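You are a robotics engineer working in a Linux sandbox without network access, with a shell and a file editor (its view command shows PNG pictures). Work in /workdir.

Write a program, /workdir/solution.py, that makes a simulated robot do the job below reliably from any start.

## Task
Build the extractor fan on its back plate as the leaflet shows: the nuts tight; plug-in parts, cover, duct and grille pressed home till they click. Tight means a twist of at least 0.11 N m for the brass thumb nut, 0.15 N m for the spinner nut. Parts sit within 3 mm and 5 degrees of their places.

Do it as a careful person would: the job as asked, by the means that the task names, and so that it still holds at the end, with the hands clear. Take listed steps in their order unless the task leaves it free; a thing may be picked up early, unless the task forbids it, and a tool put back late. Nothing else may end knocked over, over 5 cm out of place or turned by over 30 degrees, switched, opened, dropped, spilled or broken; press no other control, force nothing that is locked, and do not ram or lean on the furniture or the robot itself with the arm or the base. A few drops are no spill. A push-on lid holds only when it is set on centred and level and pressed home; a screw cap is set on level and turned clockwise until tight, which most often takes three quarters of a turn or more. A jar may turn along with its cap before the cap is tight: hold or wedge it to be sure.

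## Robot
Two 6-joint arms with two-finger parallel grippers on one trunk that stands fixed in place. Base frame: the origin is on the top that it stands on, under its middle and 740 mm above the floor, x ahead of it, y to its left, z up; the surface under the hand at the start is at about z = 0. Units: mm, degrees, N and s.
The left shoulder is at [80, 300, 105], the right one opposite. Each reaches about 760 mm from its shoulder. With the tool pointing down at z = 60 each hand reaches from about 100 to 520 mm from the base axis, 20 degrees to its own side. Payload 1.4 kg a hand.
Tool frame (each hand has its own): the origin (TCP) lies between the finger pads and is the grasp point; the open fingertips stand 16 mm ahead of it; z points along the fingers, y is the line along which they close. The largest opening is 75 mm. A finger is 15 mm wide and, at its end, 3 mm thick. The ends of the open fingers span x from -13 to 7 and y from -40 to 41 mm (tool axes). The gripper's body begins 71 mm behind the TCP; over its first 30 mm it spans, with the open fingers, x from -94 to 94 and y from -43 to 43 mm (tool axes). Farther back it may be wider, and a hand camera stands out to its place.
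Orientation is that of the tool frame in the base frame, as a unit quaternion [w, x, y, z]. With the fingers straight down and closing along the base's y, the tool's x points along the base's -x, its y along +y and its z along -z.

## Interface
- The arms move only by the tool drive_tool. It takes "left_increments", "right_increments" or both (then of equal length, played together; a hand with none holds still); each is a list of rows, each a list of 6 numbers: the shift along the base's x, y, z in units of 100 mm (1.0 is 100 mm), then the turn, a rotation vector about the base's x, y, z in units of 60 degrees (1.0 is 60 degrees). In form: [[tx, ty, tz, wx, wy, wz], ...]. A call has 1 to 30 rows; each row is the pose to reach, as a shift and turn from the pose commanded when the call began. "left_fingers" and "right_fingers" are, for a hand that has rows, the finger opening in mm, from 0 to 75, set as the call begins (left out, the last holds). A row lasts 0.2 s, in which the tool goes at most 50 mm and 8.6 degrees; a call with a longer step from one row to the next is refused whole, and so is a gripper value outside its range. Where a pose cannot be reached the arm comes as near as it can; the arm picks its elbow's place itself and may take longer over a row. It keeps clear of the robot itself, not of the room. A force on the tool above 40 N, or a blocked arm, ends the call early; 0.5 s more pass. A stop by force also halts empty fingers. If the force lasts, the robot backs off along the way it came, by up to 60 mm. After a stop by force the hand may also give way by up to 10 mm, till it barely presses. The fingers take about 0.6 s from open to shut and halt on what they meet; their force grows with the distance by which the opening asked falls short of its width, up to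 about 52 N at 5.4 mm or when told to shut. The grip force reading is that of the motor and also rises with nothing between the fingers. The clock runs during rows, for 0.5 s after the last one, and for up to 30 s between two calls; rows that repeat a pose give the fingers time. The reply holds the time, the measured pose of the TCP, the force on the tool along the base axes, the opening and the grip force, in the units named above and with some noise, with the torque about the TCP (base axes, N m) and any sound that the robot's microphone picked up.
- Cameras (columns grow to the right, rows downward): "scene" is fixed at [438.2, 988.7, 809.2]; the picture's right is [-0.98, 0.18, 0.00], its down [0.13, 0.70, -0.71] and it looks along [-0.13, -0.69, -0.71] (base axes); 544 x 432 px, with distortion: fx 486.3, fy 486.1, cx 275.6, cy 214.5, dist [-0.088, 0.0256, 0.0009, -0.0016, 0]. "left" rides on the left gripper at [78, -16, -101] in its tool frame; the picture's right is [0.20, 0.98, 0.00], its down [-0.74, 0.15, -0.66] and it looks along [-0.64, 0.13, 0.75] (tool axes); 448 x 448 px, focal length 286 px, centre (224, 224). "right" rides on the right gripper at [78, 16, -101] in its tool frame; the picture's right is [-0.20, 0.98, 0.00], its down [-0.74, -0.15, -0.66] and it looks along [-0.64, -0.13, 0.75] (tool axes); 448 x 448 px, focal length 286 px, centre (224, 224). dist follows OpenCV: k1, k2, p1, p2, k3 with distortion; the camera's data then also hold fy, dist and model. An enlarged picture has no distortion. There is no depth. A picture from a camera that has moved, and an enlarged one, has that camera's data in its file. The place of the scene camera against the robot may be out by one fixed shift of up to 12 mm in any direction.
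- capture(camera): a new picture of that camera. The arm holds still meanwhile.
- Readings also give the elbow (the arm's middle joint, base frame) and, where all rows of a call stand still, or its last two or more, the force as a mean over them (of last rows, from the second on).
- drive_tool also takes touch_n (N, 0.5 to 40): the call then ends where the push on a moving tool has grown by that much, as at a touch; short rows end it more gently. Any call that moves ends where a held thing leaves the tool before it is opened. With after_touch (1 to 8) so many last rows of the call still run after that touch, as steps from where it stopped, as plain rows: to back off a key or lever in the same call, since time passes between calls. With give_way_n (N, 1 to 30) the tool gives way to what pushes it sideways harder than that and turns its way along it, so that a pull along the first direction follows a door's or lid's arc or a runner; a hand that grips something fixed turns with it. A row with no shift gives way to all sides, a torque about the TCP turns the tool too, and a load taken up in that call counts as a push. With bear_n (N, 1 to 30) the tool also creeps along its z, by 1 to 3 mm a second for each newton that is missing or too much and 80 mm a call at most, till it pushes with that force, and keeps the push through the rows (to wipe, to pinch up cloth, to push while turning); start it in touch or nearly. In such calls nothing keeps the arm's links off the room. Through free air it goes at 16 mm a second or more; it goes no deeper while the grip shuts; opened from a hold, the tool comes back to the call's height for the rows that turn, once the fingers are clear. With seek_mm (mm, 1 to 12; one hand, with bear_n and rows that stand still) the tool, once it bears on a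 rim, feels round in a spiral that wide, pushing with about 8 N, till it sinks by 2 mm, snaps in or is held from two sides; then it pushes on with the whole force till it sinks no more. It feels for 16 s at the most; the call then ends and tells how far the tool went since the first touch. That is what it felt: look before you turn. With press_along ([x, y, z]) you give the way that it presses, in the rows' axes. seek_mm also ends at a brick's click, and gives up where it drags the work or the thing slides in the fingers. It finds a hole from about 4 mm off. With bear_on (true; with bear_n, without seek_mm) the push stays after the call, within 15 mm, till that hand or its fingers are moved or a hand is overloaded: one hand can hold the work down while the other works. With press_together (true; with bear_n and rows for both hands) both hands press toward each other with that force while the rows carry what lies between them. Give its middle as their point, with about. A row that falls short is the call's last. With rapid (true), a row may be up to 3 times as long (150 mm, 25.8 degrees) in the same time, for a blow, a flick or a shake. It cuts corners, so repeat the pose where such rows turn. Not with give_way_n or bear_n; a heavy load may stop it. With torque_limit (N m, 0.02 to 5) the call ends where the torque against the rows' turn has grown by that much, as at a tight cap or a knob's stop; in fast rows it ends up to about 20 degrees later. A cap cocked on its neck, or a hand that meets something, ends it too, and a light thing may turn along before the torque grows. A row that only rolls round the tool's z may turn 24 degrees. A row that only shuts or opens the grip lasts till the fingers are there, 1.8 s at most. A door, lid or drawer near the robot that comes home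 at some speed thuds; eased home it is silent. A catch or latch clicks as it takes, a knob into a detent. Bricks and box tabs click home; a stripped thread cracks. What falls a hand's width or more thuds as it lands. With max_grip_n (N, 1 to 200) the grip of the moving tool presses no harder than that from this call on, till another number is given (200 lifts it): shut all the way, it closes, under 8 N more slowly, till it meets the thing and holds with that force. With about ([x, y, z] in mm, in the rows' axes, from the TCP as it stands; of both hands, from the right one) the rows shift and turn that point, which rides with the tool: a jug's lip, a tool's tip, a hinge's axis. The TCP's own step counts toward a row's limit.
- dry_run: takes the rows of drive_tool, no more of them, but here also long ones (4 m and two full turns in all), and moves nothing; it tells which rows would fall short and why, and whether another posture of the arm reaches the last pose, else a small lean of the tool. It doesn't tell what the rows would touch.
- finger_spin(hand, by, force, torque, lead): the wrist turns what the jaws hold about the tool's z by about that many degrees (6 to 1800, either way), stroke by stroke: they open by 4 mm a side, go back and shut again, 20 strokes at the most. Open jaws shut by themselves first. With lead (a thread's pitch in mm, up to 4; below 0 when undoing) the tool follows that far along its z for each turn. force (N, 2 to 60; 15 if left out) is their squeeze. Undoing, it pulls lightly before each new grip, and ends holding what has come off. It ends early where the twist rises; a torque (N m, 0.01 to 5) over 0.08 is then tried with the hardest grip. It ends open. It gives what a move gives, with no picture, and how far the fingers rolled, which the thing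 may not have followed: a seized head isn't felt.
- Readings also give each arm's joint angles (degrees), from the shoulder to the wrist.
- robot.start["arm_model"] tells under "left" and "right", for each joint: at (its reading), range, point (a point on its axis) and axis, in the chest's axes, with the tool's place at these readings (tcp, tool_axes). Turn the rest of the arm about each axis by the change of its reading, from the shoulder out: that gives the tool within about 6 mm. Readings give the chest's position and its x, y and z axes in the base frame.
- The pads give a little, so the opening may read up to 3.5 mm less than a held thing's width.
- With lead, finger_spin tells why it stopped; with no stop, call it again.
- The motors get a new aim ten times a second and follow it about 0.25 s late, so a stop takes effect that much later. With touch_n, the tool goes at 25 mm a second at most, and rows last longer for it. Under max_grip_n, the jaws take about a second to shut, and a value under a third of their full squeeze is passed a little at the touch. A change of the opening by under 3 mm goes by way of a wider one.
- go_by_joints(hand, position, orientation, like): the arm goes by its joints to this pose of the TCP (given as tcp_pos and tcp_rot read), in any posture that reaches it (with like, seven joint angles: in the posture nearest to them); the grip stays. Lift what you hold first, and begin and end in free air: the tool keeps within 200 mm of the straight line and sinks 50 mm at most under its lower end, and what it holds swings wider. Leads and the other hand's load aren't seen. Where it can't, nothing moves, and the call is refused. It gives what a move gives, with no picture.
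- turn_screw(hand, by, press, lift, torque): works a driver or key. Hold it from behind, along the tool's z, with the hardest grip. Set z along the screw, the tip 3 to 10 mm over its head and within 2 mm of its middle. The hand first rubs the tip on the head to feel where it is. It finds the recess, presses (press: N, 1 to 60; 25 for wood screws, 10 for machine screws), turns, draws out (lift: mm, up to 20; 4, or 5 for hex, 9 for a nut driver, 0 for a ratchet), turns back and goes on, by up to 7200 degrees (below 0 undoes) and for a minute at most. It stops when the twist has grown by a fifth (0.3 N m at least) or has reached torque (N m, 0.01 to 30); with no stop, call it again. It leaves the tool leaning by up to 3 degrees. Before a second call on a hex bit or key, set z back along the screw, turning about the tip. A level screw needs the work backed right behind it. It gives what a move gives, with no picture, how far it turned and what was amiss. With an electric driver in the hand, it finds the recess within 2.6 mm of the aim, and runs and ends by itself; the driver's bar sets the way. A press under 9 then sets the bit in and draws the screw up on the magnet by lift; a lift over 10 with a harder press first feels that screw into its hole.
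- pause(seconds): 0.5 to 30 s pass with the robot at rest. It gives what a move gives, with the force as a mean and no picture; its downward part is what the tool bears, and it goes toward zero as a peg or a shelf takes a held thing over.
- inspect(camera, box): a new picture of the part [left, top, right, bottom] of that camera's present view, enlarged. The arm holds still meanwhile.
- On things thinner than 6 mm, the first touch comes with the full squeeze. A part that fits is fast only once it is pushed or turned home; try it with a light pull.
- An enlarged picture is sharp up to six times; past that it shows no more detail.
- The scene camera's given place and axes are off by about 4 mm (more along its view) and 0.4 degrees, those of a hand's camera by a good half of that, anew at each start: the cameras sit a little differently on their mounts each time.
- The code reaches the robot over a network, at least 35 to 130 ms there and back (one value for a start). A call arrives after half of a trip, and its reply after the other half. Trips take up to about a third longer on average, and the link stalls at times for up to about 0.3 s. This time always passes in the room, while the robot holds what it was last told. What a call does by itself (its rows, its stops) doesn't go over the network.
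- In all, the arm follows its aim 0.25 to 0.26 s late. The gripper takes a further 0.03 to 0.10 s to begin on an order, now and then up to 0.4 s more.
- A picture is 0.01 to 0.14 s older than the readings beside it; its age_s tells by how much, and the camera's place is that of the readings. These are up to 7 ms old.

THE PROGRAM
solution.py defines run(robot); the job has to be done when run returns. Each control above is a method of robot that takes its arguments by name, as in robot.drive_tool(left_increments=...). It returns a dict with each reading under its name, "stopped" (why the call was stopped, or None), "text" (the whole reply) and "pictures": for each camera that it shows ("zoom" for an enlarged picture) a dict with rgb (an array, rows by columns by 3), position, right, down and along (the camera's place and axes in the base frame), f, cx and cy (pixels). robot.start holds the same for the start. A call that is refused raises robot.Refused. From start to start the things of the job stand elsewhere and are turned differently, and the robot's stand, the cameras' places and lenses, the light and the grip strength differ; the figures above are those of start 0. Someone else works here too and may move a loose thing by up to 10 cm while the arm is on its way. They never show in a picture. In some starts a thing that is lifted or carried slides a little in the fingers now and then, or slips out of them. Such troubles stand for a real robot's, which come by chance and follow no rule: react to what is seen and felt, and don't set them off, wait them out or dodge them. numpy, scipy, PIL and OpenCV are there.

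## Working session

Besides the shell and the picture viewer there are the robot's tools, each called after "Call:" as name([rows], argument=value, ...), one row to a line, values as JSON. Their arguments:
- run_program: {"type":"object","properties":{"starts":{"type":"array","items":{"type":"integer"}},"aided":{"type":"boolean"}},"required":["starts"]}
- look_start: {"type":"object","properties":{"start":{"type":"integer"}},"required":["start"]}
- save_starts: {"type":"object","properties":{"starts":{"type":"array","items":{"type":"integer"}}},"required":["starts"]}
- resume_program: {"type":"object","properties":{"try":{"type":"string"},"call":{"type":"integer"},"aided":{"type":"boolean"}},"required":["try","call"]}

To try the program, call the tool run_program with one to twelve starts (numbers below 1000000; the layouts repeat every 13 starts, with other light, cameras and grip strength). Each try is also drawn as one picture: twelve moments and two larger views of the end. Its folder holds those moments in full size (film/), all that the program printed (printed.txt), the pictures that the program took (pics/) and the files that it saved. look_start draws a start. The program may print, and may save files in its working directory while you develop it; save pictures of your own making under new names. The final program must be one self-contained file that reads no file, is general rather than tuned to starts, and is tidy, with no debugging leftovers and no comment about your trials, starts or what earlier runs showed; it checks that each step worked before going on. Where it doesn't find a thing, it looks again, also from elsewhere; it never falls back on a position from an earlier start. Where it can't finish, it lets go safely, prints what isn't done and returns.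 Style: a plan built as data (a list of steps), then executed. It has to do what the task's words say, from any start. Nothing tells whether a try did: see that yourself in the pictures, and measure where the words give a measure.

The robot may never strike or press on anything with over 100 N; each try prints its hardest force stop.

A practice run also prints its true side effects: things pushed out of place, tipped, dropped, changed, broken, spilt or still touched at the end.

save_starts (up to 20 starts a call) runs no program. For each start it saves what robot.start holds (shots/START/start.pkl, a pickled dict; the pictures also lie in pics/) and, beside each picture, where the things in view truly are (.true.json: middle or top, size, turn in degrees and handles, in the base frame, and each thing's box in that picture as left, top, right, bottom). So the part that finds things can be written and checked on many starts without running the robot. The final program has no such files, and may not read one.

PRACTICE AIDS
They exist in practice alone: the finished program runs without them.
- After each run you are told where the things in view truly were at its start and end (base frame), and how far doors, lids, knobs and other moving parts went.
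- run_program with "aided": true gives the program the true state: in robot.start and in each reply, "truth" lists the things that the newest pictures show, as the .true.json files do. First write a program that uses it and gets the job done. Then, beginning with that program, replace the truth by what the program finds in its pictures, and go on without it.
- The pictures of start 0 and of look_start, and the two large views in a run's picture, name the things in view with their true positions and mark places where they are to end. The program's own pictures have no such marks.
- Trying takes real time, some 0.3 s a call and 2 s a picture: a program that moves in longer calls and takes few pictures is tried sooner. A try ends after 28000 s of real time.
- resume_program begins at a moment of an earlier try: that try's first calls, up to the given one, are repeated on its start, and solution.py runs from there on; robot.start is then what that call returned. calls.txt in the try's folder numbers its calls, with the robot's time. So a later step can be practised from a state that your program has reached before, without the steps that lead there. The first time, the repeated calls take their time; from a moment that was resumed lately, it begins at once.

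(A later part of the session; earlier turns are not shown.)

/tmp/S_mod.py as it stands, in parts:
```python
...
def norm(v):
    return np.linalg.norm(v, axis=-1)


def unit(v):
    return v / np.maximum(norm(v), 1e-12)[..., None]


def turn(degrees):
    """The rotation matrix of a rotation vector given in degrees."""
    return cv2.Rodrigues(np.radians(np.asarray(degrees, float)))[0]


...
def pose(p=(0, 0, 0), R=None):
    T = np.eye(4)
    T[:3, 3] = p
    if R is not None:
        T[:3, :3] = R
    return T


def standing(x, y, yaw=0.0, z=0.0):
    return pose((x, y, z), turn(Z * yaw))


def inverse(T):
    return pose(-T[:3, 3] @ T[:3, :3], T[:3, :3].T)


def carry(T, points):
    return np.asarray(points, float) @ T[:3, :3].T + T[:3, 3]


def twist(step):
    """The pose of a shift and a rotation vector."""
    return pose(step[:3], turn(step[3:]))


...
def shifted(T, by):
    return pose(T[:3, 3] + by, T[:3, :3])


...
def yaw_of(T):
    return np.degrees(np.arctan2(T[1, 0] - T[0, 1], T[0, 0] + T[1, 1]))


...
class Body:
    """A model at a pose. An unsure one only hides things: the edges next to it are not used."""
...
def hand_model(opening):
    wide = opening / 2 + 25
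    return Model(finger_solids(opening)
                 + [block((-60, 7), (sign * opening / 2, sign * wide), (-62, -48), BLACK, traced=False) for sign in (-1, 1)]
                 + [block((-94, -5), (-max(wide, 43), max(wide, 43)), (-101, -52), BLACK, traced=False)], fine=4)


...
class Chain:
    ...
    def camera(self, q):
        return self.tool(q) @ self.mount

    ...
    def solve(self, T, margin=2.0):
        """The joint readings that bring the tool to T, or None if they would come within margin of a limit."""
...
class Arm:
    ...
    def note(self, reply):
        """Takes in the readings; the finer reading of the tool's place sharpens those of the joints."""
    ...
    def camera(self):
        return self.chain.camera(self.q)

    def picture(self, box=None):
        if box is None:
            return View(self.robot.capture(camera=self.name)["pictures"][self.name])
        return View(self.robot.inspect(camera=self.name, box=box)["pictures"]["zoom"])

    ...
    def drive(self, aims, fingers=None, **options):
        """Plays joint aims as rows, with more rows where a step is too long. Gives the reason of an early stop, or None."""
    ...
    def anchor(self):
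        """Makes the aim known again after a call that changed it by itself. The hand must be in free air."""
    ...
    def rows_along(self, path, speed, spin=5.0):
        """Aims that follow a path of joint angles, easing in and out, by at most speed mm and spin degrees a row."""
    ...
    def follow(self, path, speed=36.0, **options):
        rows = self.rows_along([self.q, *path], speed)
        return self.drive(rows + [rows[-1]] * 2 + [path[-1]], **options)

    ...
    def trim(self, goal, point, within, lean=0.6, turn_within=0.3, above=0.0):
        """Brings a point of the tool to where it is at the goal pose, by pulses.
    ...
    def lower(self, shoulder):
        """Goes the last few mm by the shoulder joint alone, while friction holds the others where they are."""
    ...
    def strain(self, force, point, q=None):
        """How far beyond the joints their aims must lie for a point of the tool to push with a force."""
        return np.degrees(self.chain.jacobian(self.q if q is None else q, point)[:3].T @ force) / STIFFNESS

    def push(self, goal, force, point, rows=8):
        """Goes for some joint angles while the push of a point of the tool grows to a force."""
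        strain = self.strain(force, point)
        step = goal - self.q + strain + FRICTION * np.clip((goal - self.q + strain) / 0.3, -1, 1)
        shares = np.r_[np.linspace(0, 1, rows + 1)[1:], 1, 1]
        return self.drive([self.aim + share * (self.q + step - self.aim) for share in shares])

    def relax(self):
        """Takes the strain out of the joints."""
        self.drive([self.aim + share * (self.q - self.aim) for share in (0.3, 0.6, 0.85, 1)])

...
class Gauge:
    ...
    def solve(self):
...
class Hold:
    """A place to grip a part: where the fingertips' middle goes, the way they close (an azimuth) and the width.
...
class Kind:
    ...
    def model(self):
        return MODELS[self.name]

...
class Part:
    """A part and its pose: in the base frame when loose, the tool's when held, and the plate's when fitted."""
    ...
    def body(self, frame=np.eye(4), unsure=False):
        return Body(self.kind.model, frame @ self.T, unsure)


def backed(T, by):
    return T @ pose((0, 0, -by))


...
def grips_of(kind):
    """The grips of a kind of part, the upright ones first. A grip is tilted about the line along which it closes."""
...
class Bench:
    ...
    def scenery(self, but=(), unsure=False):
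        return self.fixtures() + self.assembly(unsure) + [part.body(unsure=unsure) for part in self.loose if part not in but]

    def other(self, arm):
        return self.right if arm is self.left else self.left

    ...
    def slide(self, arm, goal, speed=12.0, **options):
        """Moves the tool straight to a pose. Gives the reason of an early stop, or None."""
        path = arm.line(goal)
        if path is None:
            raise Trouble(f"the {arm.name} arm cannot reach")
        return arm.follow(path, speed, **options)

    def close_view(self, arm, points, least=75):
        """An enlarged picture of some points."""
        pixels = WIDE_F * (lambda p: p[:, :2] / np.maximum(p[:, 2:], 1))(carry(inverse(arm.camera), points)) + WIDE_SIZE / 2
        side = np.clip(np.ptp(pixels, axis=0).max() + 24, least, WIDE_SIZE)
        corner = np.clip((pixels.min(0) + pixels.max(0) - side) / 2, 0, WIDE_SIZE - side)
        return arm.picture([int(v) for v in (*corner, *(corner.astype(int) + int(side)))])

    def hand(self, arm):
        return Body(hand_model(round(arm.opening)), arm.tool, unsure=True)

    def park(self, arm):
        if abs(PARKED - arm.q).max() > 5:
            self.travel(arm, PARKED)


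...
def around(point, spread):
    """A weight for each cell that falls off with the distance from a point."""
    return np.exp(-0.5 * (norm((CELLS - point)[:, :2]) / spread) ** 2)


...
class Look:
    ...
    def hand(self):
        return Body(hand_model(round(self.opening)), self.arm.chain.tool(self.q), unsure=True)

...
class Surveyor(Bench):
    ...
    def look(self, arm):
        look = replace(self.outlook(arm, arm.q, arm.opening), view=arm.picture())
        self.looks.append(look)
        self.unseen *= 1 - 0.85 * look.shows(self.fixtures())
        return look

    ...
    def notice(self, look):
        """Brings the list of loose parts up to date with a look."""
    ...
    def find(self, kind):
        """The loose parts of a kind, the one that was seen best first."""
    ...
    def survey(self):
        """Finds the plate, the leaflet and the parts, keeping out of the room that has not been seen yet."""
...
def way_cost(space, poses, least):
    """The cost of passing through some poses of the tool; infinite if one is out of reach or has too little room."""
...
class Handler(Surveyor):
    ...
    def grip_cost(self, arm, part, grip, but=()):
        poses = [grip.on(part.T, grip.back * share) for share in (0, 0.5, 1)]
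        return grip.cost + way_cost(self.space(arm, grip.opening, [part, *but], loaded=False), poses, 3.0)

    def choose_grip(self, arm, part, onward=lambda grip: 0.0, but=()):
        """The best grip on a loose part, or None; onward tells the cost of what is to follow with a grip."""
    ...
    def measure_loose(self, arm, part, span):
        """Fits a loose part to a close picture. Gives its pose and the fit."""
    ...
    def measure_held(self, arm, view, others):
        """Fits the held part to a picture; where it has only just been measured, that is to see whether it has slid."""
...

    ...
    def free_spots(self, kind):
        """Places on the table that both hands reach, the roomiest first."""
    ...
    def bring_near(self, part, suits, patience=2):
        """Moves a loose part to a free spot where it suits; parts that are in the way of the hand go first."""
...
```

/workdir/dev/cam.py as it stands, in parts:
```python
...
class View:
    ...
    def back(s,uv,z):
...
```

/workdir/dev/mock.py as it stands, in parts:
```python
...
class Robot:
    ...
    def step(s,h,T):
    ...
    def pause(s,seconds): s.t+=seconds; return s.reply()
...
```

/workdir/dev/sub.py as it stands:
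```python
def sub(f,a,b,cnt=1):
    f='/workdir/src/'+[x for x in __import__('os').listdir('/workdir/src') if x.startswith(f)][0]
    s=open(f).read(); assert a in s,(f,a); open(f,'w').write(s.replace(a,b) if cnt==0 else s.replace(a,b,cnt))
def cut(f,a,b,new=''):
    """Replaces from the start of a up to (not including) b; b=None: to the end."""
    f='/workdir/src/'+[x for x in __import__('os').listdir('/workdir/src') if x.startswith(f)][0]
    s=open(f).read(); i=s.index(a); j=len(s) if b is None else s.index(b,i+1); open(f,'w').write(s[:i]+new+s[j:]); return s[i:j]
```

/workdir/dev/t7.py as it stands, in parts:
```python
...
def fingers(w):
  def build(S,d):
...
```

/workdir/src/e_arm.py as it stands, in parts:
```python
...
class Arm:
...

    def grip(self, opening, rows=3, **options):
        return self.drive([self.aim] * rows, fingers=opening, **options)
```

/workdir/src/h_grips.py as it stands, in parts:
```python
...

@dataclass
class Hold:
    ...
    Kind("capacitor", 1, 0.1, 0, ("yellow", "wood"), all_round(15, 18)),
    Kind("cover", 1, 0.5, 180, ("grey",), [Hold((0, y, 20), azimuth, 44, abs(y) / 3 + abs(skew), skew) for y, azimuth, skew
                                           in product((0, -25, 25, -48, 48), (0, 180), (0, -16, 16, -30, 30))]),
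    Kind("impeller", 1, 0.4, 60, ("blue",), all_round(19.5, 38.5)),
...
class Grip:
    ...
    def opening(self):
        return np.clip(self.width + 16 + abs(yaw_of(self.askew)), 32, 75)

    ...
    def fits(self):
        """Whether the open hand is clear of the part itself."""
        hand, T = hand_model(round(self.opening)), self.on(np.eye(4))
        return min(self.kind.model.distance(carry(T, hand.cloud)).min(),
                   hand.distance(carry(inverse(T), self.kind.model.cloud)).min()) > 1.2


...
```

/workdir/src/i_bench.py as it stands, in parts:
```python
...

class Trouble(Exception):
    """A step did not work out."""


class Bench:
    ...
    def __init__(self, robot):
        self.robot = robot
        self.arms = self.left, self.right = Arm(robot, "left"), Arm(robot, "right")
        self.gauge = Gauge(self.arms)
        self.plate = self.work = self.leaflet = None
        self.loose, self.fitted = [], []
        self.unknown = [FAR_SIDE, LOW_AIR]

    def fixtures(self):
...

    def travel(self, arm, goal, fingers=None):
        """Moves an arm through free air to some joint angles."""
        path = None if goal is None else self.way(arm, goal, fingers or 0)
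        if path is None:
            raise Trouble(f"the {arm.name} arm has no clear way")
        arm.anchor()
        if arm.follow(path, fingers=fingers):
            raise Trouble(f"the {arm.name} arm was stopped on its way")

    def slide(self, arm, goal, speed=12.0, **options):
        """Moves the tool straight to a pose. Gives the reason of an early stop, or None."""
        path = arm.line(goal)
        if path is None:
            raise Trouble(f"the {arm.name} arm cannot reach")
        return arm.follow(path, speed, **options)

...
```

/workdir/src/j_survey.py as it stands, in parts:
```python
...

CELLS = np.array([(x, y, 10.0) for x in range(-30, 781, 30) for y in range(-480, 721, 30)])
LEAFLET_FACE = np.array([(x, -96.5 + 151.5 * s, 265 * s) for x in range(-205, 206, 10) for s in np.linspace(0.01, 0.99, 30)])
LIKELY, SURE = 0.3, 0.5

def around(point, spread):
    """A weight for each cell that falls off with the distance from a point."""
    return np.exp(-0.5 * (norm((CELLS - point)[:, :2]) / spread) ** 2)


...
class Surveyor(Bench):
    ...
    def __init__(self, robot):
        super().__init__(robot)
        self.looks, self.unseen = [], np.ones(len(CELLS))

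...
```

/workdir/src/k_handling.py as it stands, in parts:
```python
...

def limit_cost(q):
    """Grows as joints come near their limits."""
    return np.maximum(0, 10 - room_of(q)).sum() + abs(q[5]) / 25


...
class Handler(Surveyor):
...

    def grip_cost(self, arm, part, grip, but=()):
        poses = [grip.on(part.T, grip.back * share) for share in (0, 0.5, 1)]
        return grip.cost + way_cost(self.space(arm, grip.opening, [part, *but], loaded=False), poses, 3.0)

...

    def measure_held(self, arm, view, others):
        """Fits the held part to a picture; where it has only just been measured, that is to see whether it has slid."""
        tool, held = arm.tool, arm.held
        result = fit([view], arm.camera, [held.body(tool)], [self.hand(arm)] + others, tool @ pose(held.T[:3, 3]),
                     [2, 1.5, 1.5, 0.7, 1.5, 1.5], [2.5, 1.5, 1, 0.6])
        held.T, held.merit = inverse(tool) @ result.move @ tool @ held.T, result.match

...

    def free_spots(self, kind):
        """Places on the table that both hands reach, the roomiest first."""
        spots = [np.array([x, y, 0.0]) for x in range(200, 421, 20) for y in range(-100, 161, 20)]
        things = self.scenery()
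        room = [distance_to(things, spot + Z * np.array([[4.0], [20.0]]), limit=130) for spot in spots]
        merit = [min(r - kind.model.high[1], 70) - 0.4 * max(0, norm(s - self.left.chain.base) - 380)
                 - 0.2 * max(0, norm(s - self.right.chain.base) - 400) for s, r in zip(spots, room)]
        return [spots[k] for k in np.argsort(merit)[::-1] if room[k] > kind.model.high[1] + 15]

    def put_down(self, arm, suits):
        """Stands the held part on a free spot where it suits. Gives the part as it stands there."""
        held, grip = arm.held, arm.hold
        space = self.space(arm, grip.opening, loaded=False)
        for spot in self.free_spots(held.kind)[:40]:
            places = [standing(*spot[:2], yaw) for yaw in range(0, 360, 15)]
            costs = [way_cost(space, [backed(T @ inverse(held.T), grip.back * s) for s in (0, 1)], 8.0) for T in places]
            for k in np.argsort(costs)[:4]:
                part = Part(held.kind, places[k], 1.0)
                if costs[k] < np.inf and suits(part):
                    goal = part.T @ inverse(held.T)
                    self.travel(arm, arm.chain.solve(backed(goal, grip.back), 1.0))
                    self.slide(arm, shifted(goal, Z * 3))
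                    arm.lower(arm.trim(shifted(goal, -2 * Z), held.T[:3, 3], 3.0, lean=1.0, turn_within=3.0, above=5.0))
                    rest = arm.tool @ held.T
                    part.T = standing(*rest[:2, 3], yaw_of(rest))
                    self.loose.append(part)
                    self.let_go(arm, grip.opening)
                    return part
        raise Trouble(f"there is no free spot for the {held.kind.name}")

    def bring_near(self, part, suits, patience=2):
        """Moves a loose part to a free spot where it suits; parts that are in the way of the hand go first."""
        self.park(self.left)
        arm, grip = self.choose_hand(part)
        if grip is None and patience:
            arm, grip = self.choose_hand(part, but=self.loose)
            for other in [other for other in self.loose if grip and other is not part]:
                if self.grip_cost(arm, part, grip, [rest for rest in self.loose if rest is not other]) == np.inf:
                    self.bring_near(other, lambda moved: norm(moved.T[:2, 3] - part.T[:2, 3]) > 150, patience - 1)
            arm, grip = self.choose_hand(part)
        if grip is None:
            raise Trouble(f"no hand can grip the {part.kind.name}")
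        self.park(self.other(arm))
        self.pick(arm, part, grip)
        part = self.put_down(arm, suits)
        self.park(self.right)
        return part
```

```bash
cd /workdir; python - <<'EOF'
import sys; sys.path.insert(0,'dev')
from sub import *
sub('h','''[Hold((0, y, 20), azimuth, 44, abs(y) / 3 + abs(skew), skew) for y, azimuth, skew
                                           in product((0, -25, 25, -48, 48), (0, 180), (0, -16, 16, -30, 30))]),''','''[Hold((0, y, 33 if skew else 20), azimuth, 44, abs(y) / 3 + abs(skew), skew)
                                           for y, azimuth, skew in product(range(-48, 49, 12), (0, 180), (0, -12, 12, -24, 24))]),''')
sub('h','return np.clip(self.width + 16 + abs(yaw_of(self.askew)), 32, 75)','return round(np.clip(self.width + 16 + abs(yaw_of(self.askew)), 32, 75))')
sub('h','hand_model(round(self.opening)), self.on','hand_model(self.opening), self.on')

sub('i','''    def travel(self, arm, goal, fingers=None):''','''    def check_hold(self, arm):
        """Makes sure that the held part is still between the fingers."""
        if arm.held and arm.opening < 1.2:
            name, arm.held = arm.held.kind.name, None
            self.unseen = np.maximum(self.unseen, 3 * around(arm.tool[:3, 3], 80))
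            raise Trouble(f"the {name} has slipped out of the fingers")

    def check_move(self, arm, stopped):
        if stopped:
            arm.rest(1.0)
        self.check_hold(arm)
        if stopped:
            raise Trouble(f"the {arm.name} arm was stopped: {stopped}")

    def travel(self, arm, goal, fingers=None):''')
sub('i','''        if arm.follow(path, fingers=fingers):
            raise Trouble(f"the {arm.name} arm was stopped on its way")
''','''        self.check_move(arm, arm.follow(path, fingers=fingers))
''')
sub('i','''    def slide(self, arm, goal, speed=12.0, **options):
        """Moves the tool straight to a pose. Gives the reason of an early stop, or None."""''','''    def slide(self, arm, goal, speed=12.0):
        """Moves the tool straight to a pose."""''')
sub('i','''        return arm.follow(path, speed, **options)''','''        self.check_move(arm, arm.follow(path, speed))''')
sub('i','''        self.unknown = [FAR_SIDE, LOW_AIR]
''','''        self.unknown, self.unseen = [FAR_SIDE, LOW_AIR], np.ones(len(CELLS))
''')
sub('j','self.looks, self.unseen = [], np.ones(len(CELLS))','self.looks = []')
cells=cut('j','CELLS = np.array','LEAFLET_FACE')
ar=cut('j','def around(point','@dataclass')
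sub('i','''

class Trouble(Exception):''',cells+'\n\n'+ar+'class Trouble(Exception):')
sub('e','''    def grip(self, opening, rows=3, **options):''','''    def rest(self, seconds):
        self.note(self.robot.pause(seconds=seconds))

    def grip(self, opening, rows=3, **options):''')

cut('k','    def measure_held(','    def free_spots','''    def fit_held(self, arm, view, others, prior, spans, start=None):
        """Fits the held part to a picture. Gives its pose in the tool's frame, and the match."""
        tool, T = arm.tool, arm.held.T if start is None else start
        result = fit([view], arm.camera, [Body(arm.held.kind.model, tool @ T)], [self.hand(arm)] + others,
                     tool @ pose(T[:3, 3]), prior, spans)
        return inverse(tool) @ result.move @ tool @ T, result.match

    def watch_held(self, arm, view, others):
        """Follows the held part if it has slid or swung between the fingers."""
        self.check_hold(arm)
        held = arm.held
        match = self.fit_held(arm, view, others, [0.01] * 6, [0.8])[1]
        if match < 0.7 * held.merit:
            T, better = max((self.fit_held(arm, view, others, [4, 0.3, 4, 0.3, 8, 0.3], [4, 2.5, 1.5, 1, 0.6], twist(start) @ held.T)
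                             for start in SLIPS), key=lambda option: option[1])
            if better > max(0.5, match + 0.25):
                held.T, held.merit = T, better

    def held_view(self, arm):
        corners = arm.held.kind.model.corners
        return self.close_view(arm, carry(arm.tool @ arm.held.T, np.vstack([corners - 5, corners + 5])))

    def pick(self, arm, part, grip):
        """Grips a loose part and lifts it clear."""
        name = part.kind.name
        self.travel(arm, arm.chain.solve(grip.on(part.T, grip.back), 1.0), grip.opening)
        T, result = self.measure_loose(arm, part, 14)
        there = result.match > 0.55
        if there:
            part.T, part.merit = standing(*T[:2, 3], yaw_of(T if part.kind.period else part.T)), 1.0
        else:
            part.merit, self.unseen = LIKELY, np.maximum(self.unseen, 3 * around(part.T[:3, 3], 70))
        self.notice(self.look(arm))
        if not there or part not in self.loose:
            raise Trouble(f"the {name} is not where it was")
        part.merit = 0.7
        if self.grip_cost(arm, part, grip, least=0.5) == np.inf:
            raise Trouble(f"there is no room to grip the {name}")
        T = shifted(part.T, Z * T[2, 3])
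        self.slide(arm, shifted(grip.on(T), Z * 3))
        arm.lower(arm.trim(grip.on(T), np.array([0, 0, TIP - 4]), 0.6, lean=0.7, turn_within=1.0, above=2.0))
        arm.grip(grip.width + 3, 2)
        arm.grip(0, 4, max_grip_n=200)
        arm.hold = grip
        if not max(1.2, grip.width - 5) < arm.opening < grip.width + 3:
            part.merit, self.unseen = LIKELY, np.maximum(self.unseen, 3 * around(part.T[:3, 3], 50))
            self.let_go(arm, grip.opening)
            raise Trouble(f"the fingers have missed the {name}")
        arm.held = Part(part.kind, inverse(arm.tool) @ T @ grip.askew, 0.8)
        arm.held.T[1, 3] = inverse(grip.T)[1, 3]
        self.loose.remove(part)
        self.slide(arm, backed(arm.tool, grip.back))
        view, others = self.held_view(arm), self.scenery(unsure=True)
        arm.held.T, match = self.fit_held(arm, view, others, [2, 1.5, 1.5, 0.7, 1.5, 1.5], [2.5, 1.5, 1, 0.6])
        self.watch_held(arm, view, others)
        arm.held.merit = max(match, 0.5)

    def let_go(self, arm, opening):
        """Opens the fingers and draws them back."""
        arm.relax()
        arm.held = None
        arm.grip(max(arm.opening, arm.hold.width) + 1, 3)
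        arm.grip(opening, 2)
        self.slide(arm, backed(arm.tool, arm.hold.back))

''')
sub('k','''    def grip_cost(self, arm, part, grip, but=()):''','''    def grip_cost(self, arm, part, grip, but=(), least=3.0):''')
sub('k','loaded=False), poses, 3.0)','loaded=False), poses, least)')
sub('k','''def limit_cost(q):''','''SLIPS = [np.array([x, 0, z, 0, swing, 0.0]) for x, z, swing in
         ((0, 0, 0), (0, 5, 0), (0, -4, 0), (5, 0, 0), (-5, 0, 0), (0, 0, 10), (0, 0, -10))]


def limit_cost(q):''')
cut('k','    def put_down(','    def bring_near','''    def choose_spot(self, arm, suits):
        """The held part as it would stand on the best free spot where it suits."""
        held, grip = arm.held, arm.hold
        space = self.space(arm, grip.opening, loaded=False)
        for spot in self.free_spots(held.kind)[:60]:
            places = [standing(*spot[:2], yaw) for yaw in range(0, 360, 15)]
            costs = [way_cost(space, [backed(T @ inverse(held.T), grip.back * s) for s in (0, 1)], 8.0) for T in places]
            for k in np.argsort(costs)[:4]:
                part = Part(held.kind, places[k], 0.7)
                if costs[k] < np.inf and suits(part):
                    return part
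        raise Trouble(f"there is no free spot for the {held.kind.name}")

    def put_down(self, arm, suits=lambda part: True):
        """Stands the held part on a free spot where it suits."""
        held, grip = arm.held, arm.hold
        part = self.choose_spot(arm, suits)
        self.travel(arm, arm.chain.solve(backed(part.T @ inverse(held.T), grip.back), 1.0))
        self.watch_held(arm, self.held_view(arm), self.scenery(unsure=True))
        self.notice(self.look(arm))
        goal = part.T @ inverse(held.T)
        if way_cost(self.space(arm, grip.opening), [goal], 2.0) == np.inf:
            raise Trouble(f"the spot for the {held.kind.name} will not do")
        self.slide(arm, shifted(goal, Z * 3))
        arm.lower(arm.trim(shifted(goal, -2 * Z), held.T[:3, 3], 3.0, lean=1.0, turn_within=3.0, above=5.0))
        self.check_hold(arm)
        rest = arm.tool @ held.T
        part.T = standing(*rest[:2, 3], yaw_of(rest))
        self.loose.append(part)
        self.let_go(arm, grip.opening)

''')
sub('k','''        part = self.put_down(arm, suits)
        self.park(self.right)
        return part
''','''        self.put_down(arm, suits)
        self.park(self.right)
''')
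EOF
cat > src/l_fitting.py <<'EOF'


# ---------------------------------------------------------------------------------------------- fitting

@dataclass(eq=False)
class Step:
    """One part to fit, with its foot at a place in the plate's frame.

    It comes straight down from `start` mm over its seat, and meets its guide at `entry` mm. The guide belongs to
    the plate, or to the fitted part `onto`. Then it is laid, pressed till it clicks, or screwed down a thread of
    some length and pitch till it holds a twist (N m).
    """
    name: str
    at: tuple
    start: float
    entry: float
    finish: str
    onto: str = None
    thread: float = 0.0
    pitch: float = 1.0
    twist: float = 0.0

    @property
    def kind(self):
        return KINDS[self.name]

    @property
    def seat(self):
        return pose(self.at)


SCREW_TILT = -15  # A hand that leans so has its wrist over the nut, and turns it with the wrist alone.

# Where a part feels for its guide, along and across the camera's line of sight.
PROBES = ((0, 0), (0.8, 0), (-0.8, 0), (0, 0.8), (0, -0.8), (1.7, 0), (-1.7, 0))


def screw_yaw(T):
    """The turn about the vertical of a tool that leans as it does for screwing."""
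    return yaw_of(T @ pose(R=turn(Y * SCREW_TILT) @ DOWN).T)


class Fitter(Handler):
    """Brings parts home on the plate with the left hand. `work` is the plate's pose as that hand sees it just now."""

    def stroke_range(self, step, axis, grip):
        """The longest range of yaw, from its counter-clockwise end, through which a grip can turn a nut."""
        space = self.space(self.left, grip.width + 9, loaded=False)
        yaws = np.arange(0, 360, 4)
        free = [way_cost(space, [axis @ standing(0, 0, yaw - screw_yaw(grip.T), h) @ grip.T for h in (0, step.thread)], 2.5) < np.inf
                for yaw in yaws]
        lengths = [next(n for n in range(len(yaws)) if not free[k - n]) for k in range(len(yaws))]
        first = yaws[np.argmax(lengths)]
        return first, first - 4 * (max(lengths) - 1)

    def seating(self, step):
        """A function that gives, for a grip, the least cost of fitting the part with it and the part's pose for that."""
        known = {}
        if step.finish == "screw":
            leaning = next(grip for grip in grips_of(step.kind) if grip.tilt == SCREW_TILT)
            first, last = self.stroke_range(step, self.plate @ step.seat, leaning)

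        def cost_of(T, grip):
            key = (T[:3].round(1) + 0.0).tobytes()
            if key not in known:
                poses = [shifted(self.plate @ T, Z * h) for h in (0, step.entry, step.start)]
                known[key] = way_cost(self.space(self.left, grip.width + 8, loaded=False),
                                      poses + [backed(poses[0], grip.back)], 1.5)
            return known[key]

        @lru_cache(None)
        def best(grip):
            seats = [step.seat @ standing(0, 0, yaw) for yaw in np.arange(0, 360, step.kind.period or 12)]
            if step.finish == "screw":
                seats = [seat for seat in seats
                         if grip.tilt == SCREW_TILT and (first - screw_yaw(seat @ grip.T)) % 360 < first - last]
            if abs(grip.tilt) > 31 or abs(yaw_of(grip.askew)) > 1:
                seats = []
            return min(((cost_of(seat @ grip.T, grip), seat) for seat in seats), key=lambda option: option[0],
                       default=(np.inf, None))

        return best

    def fetch(self, step):
        """Gets a part into the left hand, by way of a free spot if need be. Gives the pose that it is to have."""
        seating = self.seating(step)

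        def direct(part):
            return self.choose_grip(self.left, part, lambda grip: seating(grip)[0])

        for _ in range(3):
            parts = self.find(step.kind)
            self.park(self.right)
            for part in parts:
                grip = direct(part)
                if grip:
                    self.pick(self.left, part, grip)
                    return seating(grip)[1]
            self.bring_near(min(parts, key=lambda part: min(norm(part.T[:3, 3] - arm.chain.base) for arm in self.arms)), direct)
        raise Trouble(f"the left hand cannot take the {step.name}")

    def sight(self, step, seat, doubt):
        """Fits the plate, whose place is in doubt by so many mm, to new pictures. Gives the pictures."""
        arm = self.left
        corners, entry = step.kind.model.corners, self.work @ seat @ pose(Z * step.entry)
        points = carry(entry, corners * (1, 1, 0)), carry(arm.tool @ arm.held.T if arm.held else self.work @ seat, corners)
        views = [arm.picture(), self.close_view(arm, np.vstack(points))]
        if arm.held:
            self.watch_held(arm, views[1], self.scenery(unsure=True))
        found = fit(views, arm.camera, [Body(PLATE, self.work)], self.hiding() + [part.body(self.work, True) for part in self.fitted],
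                    entry, doubt * np.repeat([1, 0.27], 3), [2 * doubt, 1.5, 1.2, 0.8])
        if found.match > 0.55:
            self.work = found.move @ self.work
        return views

    def hiding(self):
        arm = self.left
        return [self.hand(arm)] + [part.body(unsure=True) for part in self.loose] + ([arm.held.body(arm.tool, True)] if arm.held else [])

    def fit_fitted(self, part, views, doubt):
        """Fits a part on the plate to some pictures. Gives its pose in the plate's frame, and the fit."""
        rest = [Body(PLATE, self.work)] + [other.body(self.work) for other in self.fitted if other is not part]
        found = fit(views, self.left.camera, [part.body(self.work)], self.hiding() + rest, self.work @ part.T, doubt, [2, 1.2, 0.8])
        return inverse(self.work) @ found.move @ self.work @ part.T, found

    def over(self, seat, height):
        """The tool's pose at which the held part stands at a height over a seat; a round part may keep its turn."""
        held, seat = self.left.held, self.work @ seat
        yaw = 0 if held.kind.period else yaw_of(inverse(seat) @ self.left.tool @ held.T)
        return seat @ standing(0, 0, yaw, height) @ inverse(held.T)

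    def height(self, seat):
        return (inverse(self.work @ seat) @ self.left.tool @ self.left.held.T)[2, 3]

    def bear_down(self, seat, height, force):
        """Pushes the held part toward a height over its seat."""
        arm = self.left
        goal = arm.chain.solve(self.over(seat, height), -1.0)
        if goal is None:
            raise Trouble(f"the {arm.held.kind.name} cannot be pushed down")
        self.check_move(arm, arm.push(goal, -force * Z, arm.held.T[:3, 3], 4 + int(abs(self.height(seat) - height) / 4)))

    def approach(self, step, seat):
        """Brings the held part close over its guide. Gives its seat, which follows the part that it goes onto."""
        arm, self.work = self.left, self.plate
        self.travel(arm, arm.chain.solve(shifted(self.plate @ seat, Z * step.start) @ inverse(arm.held.T), 0.5))
        views = self.sight(step, seat, 2.0)
        for guide in (part for part in self.fitted if part.kind.name == step.onto):
            T, found = self.fit_fitted(guide, views, [0.7, 0.7, 0.1, 0.1, 0.1, 1.0])
            if found.match > 0.5 and found.count > 60:
                guide.T = T
            seat = shifted(seat, (guide.T[:3, 3] - seat[:3, 3]) * (1, 1, 0))
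        if step.start > step.entry + 20:
            self.slide(arm, self.over(seat, step.entry + 14), 10.0)
            self.sight(step, seat, 1.5)
        return seat

    def sink(self, step, seat):
        """Pushes the held part down from the mouth of its guide. Gives whether it went as far as it should."""
        if step.finish == "press":
            for force in (4, 8, 12, 17, 24):
                if self.left.clicks or force > 12 and self.height(seat) > step.entry - 3:
                    break
                self.bear_down(seat, 0, force)
            return self.left.clicks > 0
        for height in sorted({max(step.entry - 8, step.thread), step.thread}, reverse=True):
            self.bear_down(seat, height, 3)
            if self.height(seat) > height + 3:
                return False
        return True

    def insert(self, step, seat):
        """Sets the held part into its guide and pushes it down; where it stands on the rim, it tries a little aside."""
        arm, arm.clicks = self.left, 0
        sight = unit(carry(inverse(self.work), arm.camera[:3, 3]) * (1, 1, 0) - seat[:3, 3] * (1, 1, 0))
        for along, across in PROBES:
            aim = shifted(seat, along * sight + across * np.cross(Z, sight))
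            self.slide(arm, self.over(aim, step.entry + 5), 8.0)
            for _ in range(2):
                self.sight(step, seat, 0.8)
                shoulder = arm.trim(self.over(aim, step.entry), arm.held.T[:3, 3], 0.25, above=4.0)
            arm.lower(shoulder + 1.3)
            if self.sink(step, seat):
                return
            arm.relax()
        self.slide(arm, self.over(seat, step.start), 8.0)
        raise Trouble(f"the {step.name} does not go in")

    def screw(self, step, seat):
        """Turns the held nut down by brisk strokes, gripped so lightly that the fingers slip once it is tight.

        Slow strokes with a firm grip then prove the twist.
        """
        arm, grip, axis = self.left, self.left.hold, self.work @ pose(seat[:3, 3])
        opening, (first, last) = grip.width + 9, self.stroke_range(step, axis, grip)
        light, arm.held = 3800 * step.twist / grip.width, None

        def yaw():
            return first + 30 - (first + 30 - screw_yaw(inverse(axis) @ arm.tool)) % 360

        def stroke(end, spin, fingers, press=0.0, **options):
            """Turns the hand about the nut. Gives how far it turned clockwise, and why it stopped."""
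            start, height = yaw(), max(0, step.thread - step.pitch * turned / 360)
            path = [arm.chain.solve(axis @ standing(0, 0, angle - screw_yaw(grip.T), height) @ grip.T, -1.0)
                    for angle in np.linspace(start, end, int(abs(end - start) / 4) + 2)]
            rows = [q + arm.strain(-press * Z, np.zeros(3)) for q in arm.rows_along([q for q in path if q is not None], 50, spin)]
            stopped = arm.drive([path[0]] * 4 + rows + rows[-1:], fingers, **options)
            if fingers == 0 and arm.opening < grip.width - 5:
                arm.grip(opening)
                raise Trouble(f"the {step.name} has left the fingers")
            if stopped:
                arm.grip(opening)
                arm.anchor()
            return start - yaw(), stopped or ""

        turned, due, proofs = 0, 360 * step.thread / step.pitch + 90, 0
        while turned < 720 * step.thread / step.pitch:
            if turned < due - 10:
                turned += stroke(max(last, yaw() - due + turned), 7.4, 0, 1.5, max_grip_n=light)[0]
            else:
                by, stopped = stroke(max(last, yaw() - 45), 1.5, 0, 1.5, max_grip_n=200, torque_limit=2 * step.twist)
                turned, proofs = turned + by, proofs + 1 if "torque" in stopped else 0
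                if proofs == 2:
                    return
                due = turned + (0 if proofs else 180)
            if not proofs or yaw() < last + 45:
                stroke(first, 11, opening, rapid=True)
        raise Trouble(f"the {step.name} does not get tight")

    def confirm(self, step, part):
        """Looks whether a part that has been let go sits in its place."""
        self.fitted.append(part)
        views = self.sight(step, part.T, 1.5)
        T, found = self.fit_fitted(part, views, [1, 1, 1, 0.5, 0.5, 3])

    def install(self, step):
        arm = self.left
        seat = self.approach(step, self.fetch(step))
        self.insert(step, seat)
        part = Part(step.kind, standing(*seat[:2, 3], yaw_of(inverse(self.work) @ arm.tool @ arm.held.T), seat[2, 3]))
        if step.finish == "screw":
            self.screw(step, seat)
        self.let_go(arm, arm.hold.width + 9)
        self.confirm(step, part)

    def empty_hands(self):
        for arm in self.arms:
            if arm.held:
                self.put_down(arm)

    def carry_out(self, step):
        """Fits one part; after a mishap it starts afresh."""
        for _ in range(10):
            try:
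                self.empty_hands()
                return self.install(step)
            except (Trouble, self.robot.Refused) as trouble:
                print(f"{step.name}: {trouble}")
        raise Trouble(f"the {step.name} cannot be fitted")

    def withdraw(self):
        """Puts down what is held, and takes the hands away from the work."""
        for action in (self.empty_hands, self.empty_hands, lambda: self.park(self.left), lambda: self.park(self.right)):
            try:
                action()
            except (Trouble, self.robot.Refused) as trouble:
                print(trouble)
EOF
cat > src/m_plan.py <<'EOF'


# ---------------------------------------------------------------------------------------------- the job

PLAN = [
    *(Step("grommet", stud + DECK * Z, 35, 25, "lay") for stud in STUDS),
    Step("motor", (0, 0, DECK + 2), 33, 15, "lay"),
    *(Step("thumb nut", stud + (DECK + 13) * Z, 24, 12, "screw", thread=6, pitch=1.0, twist=0.11) for stud in STUDS),
    Step("damp sensor", (SOCKET_X, -40, DECK), 18, 6.3, "press"),
    Step("timer", (SOCKET_X, 0, DECK), 18, 6.3, "press"),
    Step("capacitor", (SOCKET_X, 40, DECK), 18, 6.3, "press"),
    Step("cover", (SOCKET_X, 0, DECK), 42, 4.6, "press"),
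    Step("impeller", (0, 0, DECK + 38), 51, 42, "lay", onto="motor"),
    Step("spinner nut", (0, 0, DECK + 68), 21, 12, "screw", onto="motor", thread=7, pitch=1.25, twist=0.15),
    Step("duct", (0, 0, DECK), 96, 6, "press"),
    Step("grille", (0, 0, DECK + 84.2), 18, 7.8, "press"),
]


def run(robot):
    fitter, left_to_do = Fitter(robot), list(PLAN)
    try:
        fitter.survey()
        while left_to_do:
            fitter.carry_out(left_to_do[0])
            print("fitted:", left_to_do.pop(0).name)
    except (Trouble, robot.Refused) as trouble:
        print(f"Stopped: {trouble}. Not done: {', '.join(step.name for step in left_to_do)}.")
    fitter.withdraw()
EOF
```

```text
(no output)
```

```bash
cd /workdir; ls -la . src dev; wc -l src/*.py dev/*.py
```

```text
.:
total 44
drwxr-xr-x  8 agent agent 4096 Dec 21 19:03 .
drwxr-xr-x 22 root  root  4096 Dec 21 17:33 ..
drwxr-xr-x  3 agent agent 4096 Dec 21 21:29 dev
-rw-r--r--  1 agent agent  650 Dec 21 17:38 mos.py
drwxr-xr-x  2 agent agent 4096 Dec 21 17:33 pics
drwxr-xr-x 59 agent agent 4096 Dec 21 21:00 runs
drwxr-xr-x 15 agent agent 4096 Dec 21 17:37 shots
-rw-r--r--  1 agent agent 1118 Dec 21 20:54 solution.py
drwxr-xr-x  2 agent agent 4096 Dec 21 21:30 src
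drwxr-xr-x  3 agent agent 4096 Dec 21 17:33 start0

dev:
total 216
drwxr-xr-x 3 agent agent 4096 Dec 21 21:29 .
drwxr-xr-x 8 agent agent 4096 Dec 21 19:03 ..
drwxr-xr-x 2 agent agent 4096 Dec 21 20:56 __pycache__
-rw-r--r-- 1 agent agent 1825 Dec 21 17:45 cam.py
-rw-r--r-- 1 agent agent 2200 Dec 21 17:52 dimfit.py
-rw-r--r-- 1 agent agent 3589 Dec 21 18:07 exp1.py
-rw-r--r-- 1 agent agent 4114 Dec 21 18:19 exp2.py
-rw-r--r-- 1 agent agent 1324 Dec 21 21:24 g1.py
-rw-r--r-- 1 agent agent 1037 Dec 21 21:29 g2.py
-rw-r--r-- 1 agent agent 1615 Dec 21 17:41 kin.py
-rw-r--r-- 1 agent agent 2145 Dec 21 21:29 lags.txt
-rw-r--r-- 1 agent agent 1052 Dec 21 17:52 lib.py
-rw-r--r-- 1 agent agent 1284 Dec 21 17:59 maps.py
-rw-r--r-- 1 agent agent 3980 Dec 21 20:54 mock.py
-rw-r--r-- 1 agent agent 2956 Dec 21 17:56 parts_par.py
-rw-r--r-- 1 agent agent 2162 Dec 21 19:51 plan_test.py
-rw-r--r-- 1 agent agent 1554 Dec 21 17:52 plate_par.py
-rw-r--r-- 1 agent agent  346 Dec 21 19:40 plates.json
-rw-r--r-- 1 agent agent  773 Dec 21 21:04 s1.py
-rw-r--r-- 1 agent agent 1386 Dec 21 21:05 s2.py
-rw-r--r-- 1 agent agent 1692 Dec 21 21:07 s3.py
-rw-r--r-- 1 agent agent 1504 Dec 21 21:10 s4.py
-rw-r--r-- 1 agent agent  873 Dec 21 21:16 s5.py
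-rw-r--r-- 1 agent agent  565 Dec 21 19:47 sub.py
-rw-r--r-- 1 agent agent 1003 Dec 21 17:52 t1.py
-rw-r--r-- 1 agent agent  410 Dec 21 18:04 t10.py
-rw-r--r-- 1 agent agent 1358 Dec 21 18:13 t11.py
-rw-r--r-- 1 agent agent 1964 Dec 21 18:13 t12.py
-rw-r--r-- 1 agent agent 1101 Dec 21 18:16 t13.py
-rw-r--r-- 1 agent agent  494 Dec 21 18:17 t14.py
-rw-r--r-- 1 agent agent 1539 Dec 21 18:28 t15.py
-rw-r--r-- 1 agent agent 1713 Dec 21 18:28 t16.py
-rw-r--r-- 1 agent agent 1349 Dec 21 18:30 t17.py
-rw-r--r-- 1 agent agent  540 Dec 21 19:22 t18.py
-rw-r--r-- 1 agent agent 1910 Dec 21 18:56 t19.py
-rw-r--r-- 1 agent agent  701 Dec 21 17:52 t2.py
-rw-r--r-- 1 agent agent 1528 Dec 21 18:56 t20.py
-rw-r--r-- 1 agent agent  563 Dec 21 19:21 t21.py
-rw-r--r-- 1 agent agent  482 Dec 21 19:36 t22.py
-rw-r--r-- 1 agent agent 1282 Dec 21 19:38 t23.py
-rw-r--r-- 1 agent agent  997 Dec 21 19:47 t24.py
-rw-r--r-- 1 agent agent 1135 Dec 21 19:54 t25.py
-rw-r--r-- 1 agent agent  417 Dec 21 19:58 t26.py
-rw-r--r-- 1 agent agent  615 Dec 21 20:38 t27.py
-rw-r--r-- 1 agent agent 1670 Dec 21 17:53 t3.py
-rw-r--r-- 1 agent agent  601 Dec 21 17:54 t4.py
-rw-r--r-- 1 agent agent 2628 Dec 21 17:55 t5.py
-rw-r--r-- 1 agent agent 1170 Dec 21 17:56 t6.py
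-rw-r--r-- 1 agent agent 2186 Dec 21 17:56 t7.py
-rw-r--r-- 1 agent agent  887 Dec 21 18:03 t8.py
-rw-r--r-- 1 agent agent 1132 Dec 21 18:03 t9.py
-rw-r--r-- 1 agent agent 7016 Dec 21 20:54 xlib.py

src:
total 140
drwxr-xr-x 2 agent agent  4096 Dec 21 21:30 .
drwxr-xr-x 8 agent agent  4096 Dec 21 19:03 ..
-rw-r--r-- 1 agent agent  3075 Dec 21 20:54 a_geometry.py
-rw-r--r-- 1 agent agent  8906 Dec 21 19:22 b_solids.py
-rw-r--r-- 1 agent agent  5508 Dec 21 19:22 c_models.py
-rw-r--r-- 1 agent agent 10920 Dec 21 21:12 d_vision.py
-rw-r--r-- 1 agent agent 14006 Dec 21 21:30 e_arm.py
-rw-r--r-- 1 agent agent  3739 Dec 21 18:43 f_gauge.py
-rw-r--r-- 1 agent agent  5786 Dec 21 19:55 g_room.py
-rw-r--r-- 1 agent agent  4649 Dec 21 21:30 h_grips.py
-rw-r--r-- 1 agent agent  4480 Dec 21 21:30 i_bench.py
-rw-r--r-- 1 agent agent 16937 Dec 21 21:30 j_survey.py
-rw-r--r-- 1 agent agent 10002 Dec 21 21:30 k_handling.py
-rw-r--r-- 1 agent agent 12858 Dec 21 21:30 l_fitting.py
-rw-r--r-- 1 agent agent  1284 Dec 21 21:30 m_plan.py
   110 src/a_geometry.py
   187 src/b_solids.py
    97 src/c_models.py
   212 src/d_vision.py
   265 src/e_arm.py
    80 src/f_gauge.py
   111 src/g_room.py
   122 src/h_grips.py
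   101 src/i_bench.py
   306 src/j_survey.py
   191 src/k_handling.py
   267 src/l_fitting.py
    29 src/m_plan.py
    32 dev/cam.py
    34 dev/dimfit.py
    53 dev/exp1.py
    68 dev/exp2.py
    18 dev/g1.py
    18 dev/g2.py
    40 dev/kin.py
    20 dev/lib.py
    20 dev/maps.py
    52 dev/mock.py
    30 dev/parts_par.py
    37 dev/plan_test.py
    20 dev/plate_par.py
    17 dev/s1.py
    22 dev/s2.py
    24 dev/s3.py
    20 dev/s4.py
    13 dev/s5.py
     7 dev/sub.py
    18 dev/t1.py
    12 dev/t10.py
    23 dev/t11.py
    36 dev/t12.py
    16 dev/t13.py
     9 dev/t14.py
    24 dev/t15.py
    30 dev/t16.py
    18 dev/t17.py
     7 dev/t18.py
    24 dev/t19.py
    13 dev/t2.py
    23 dev/t20.py
     7 dev/t21.py
    10 dev/t22.py
    20 dev/t23.py
    17 dev/t24.py
    16 dev/t25.py
     5 dev/t26.py
     8 dev/t27.py
    33 dev/t3.py
    10 dev/t4.py
    38 dev/t5.py
    19 dev/t6.py
    35 dev/t7.py
    16 dev/t8.py
    18 dev/t9.py
   112 dev/xlib.py
  3240 total
```

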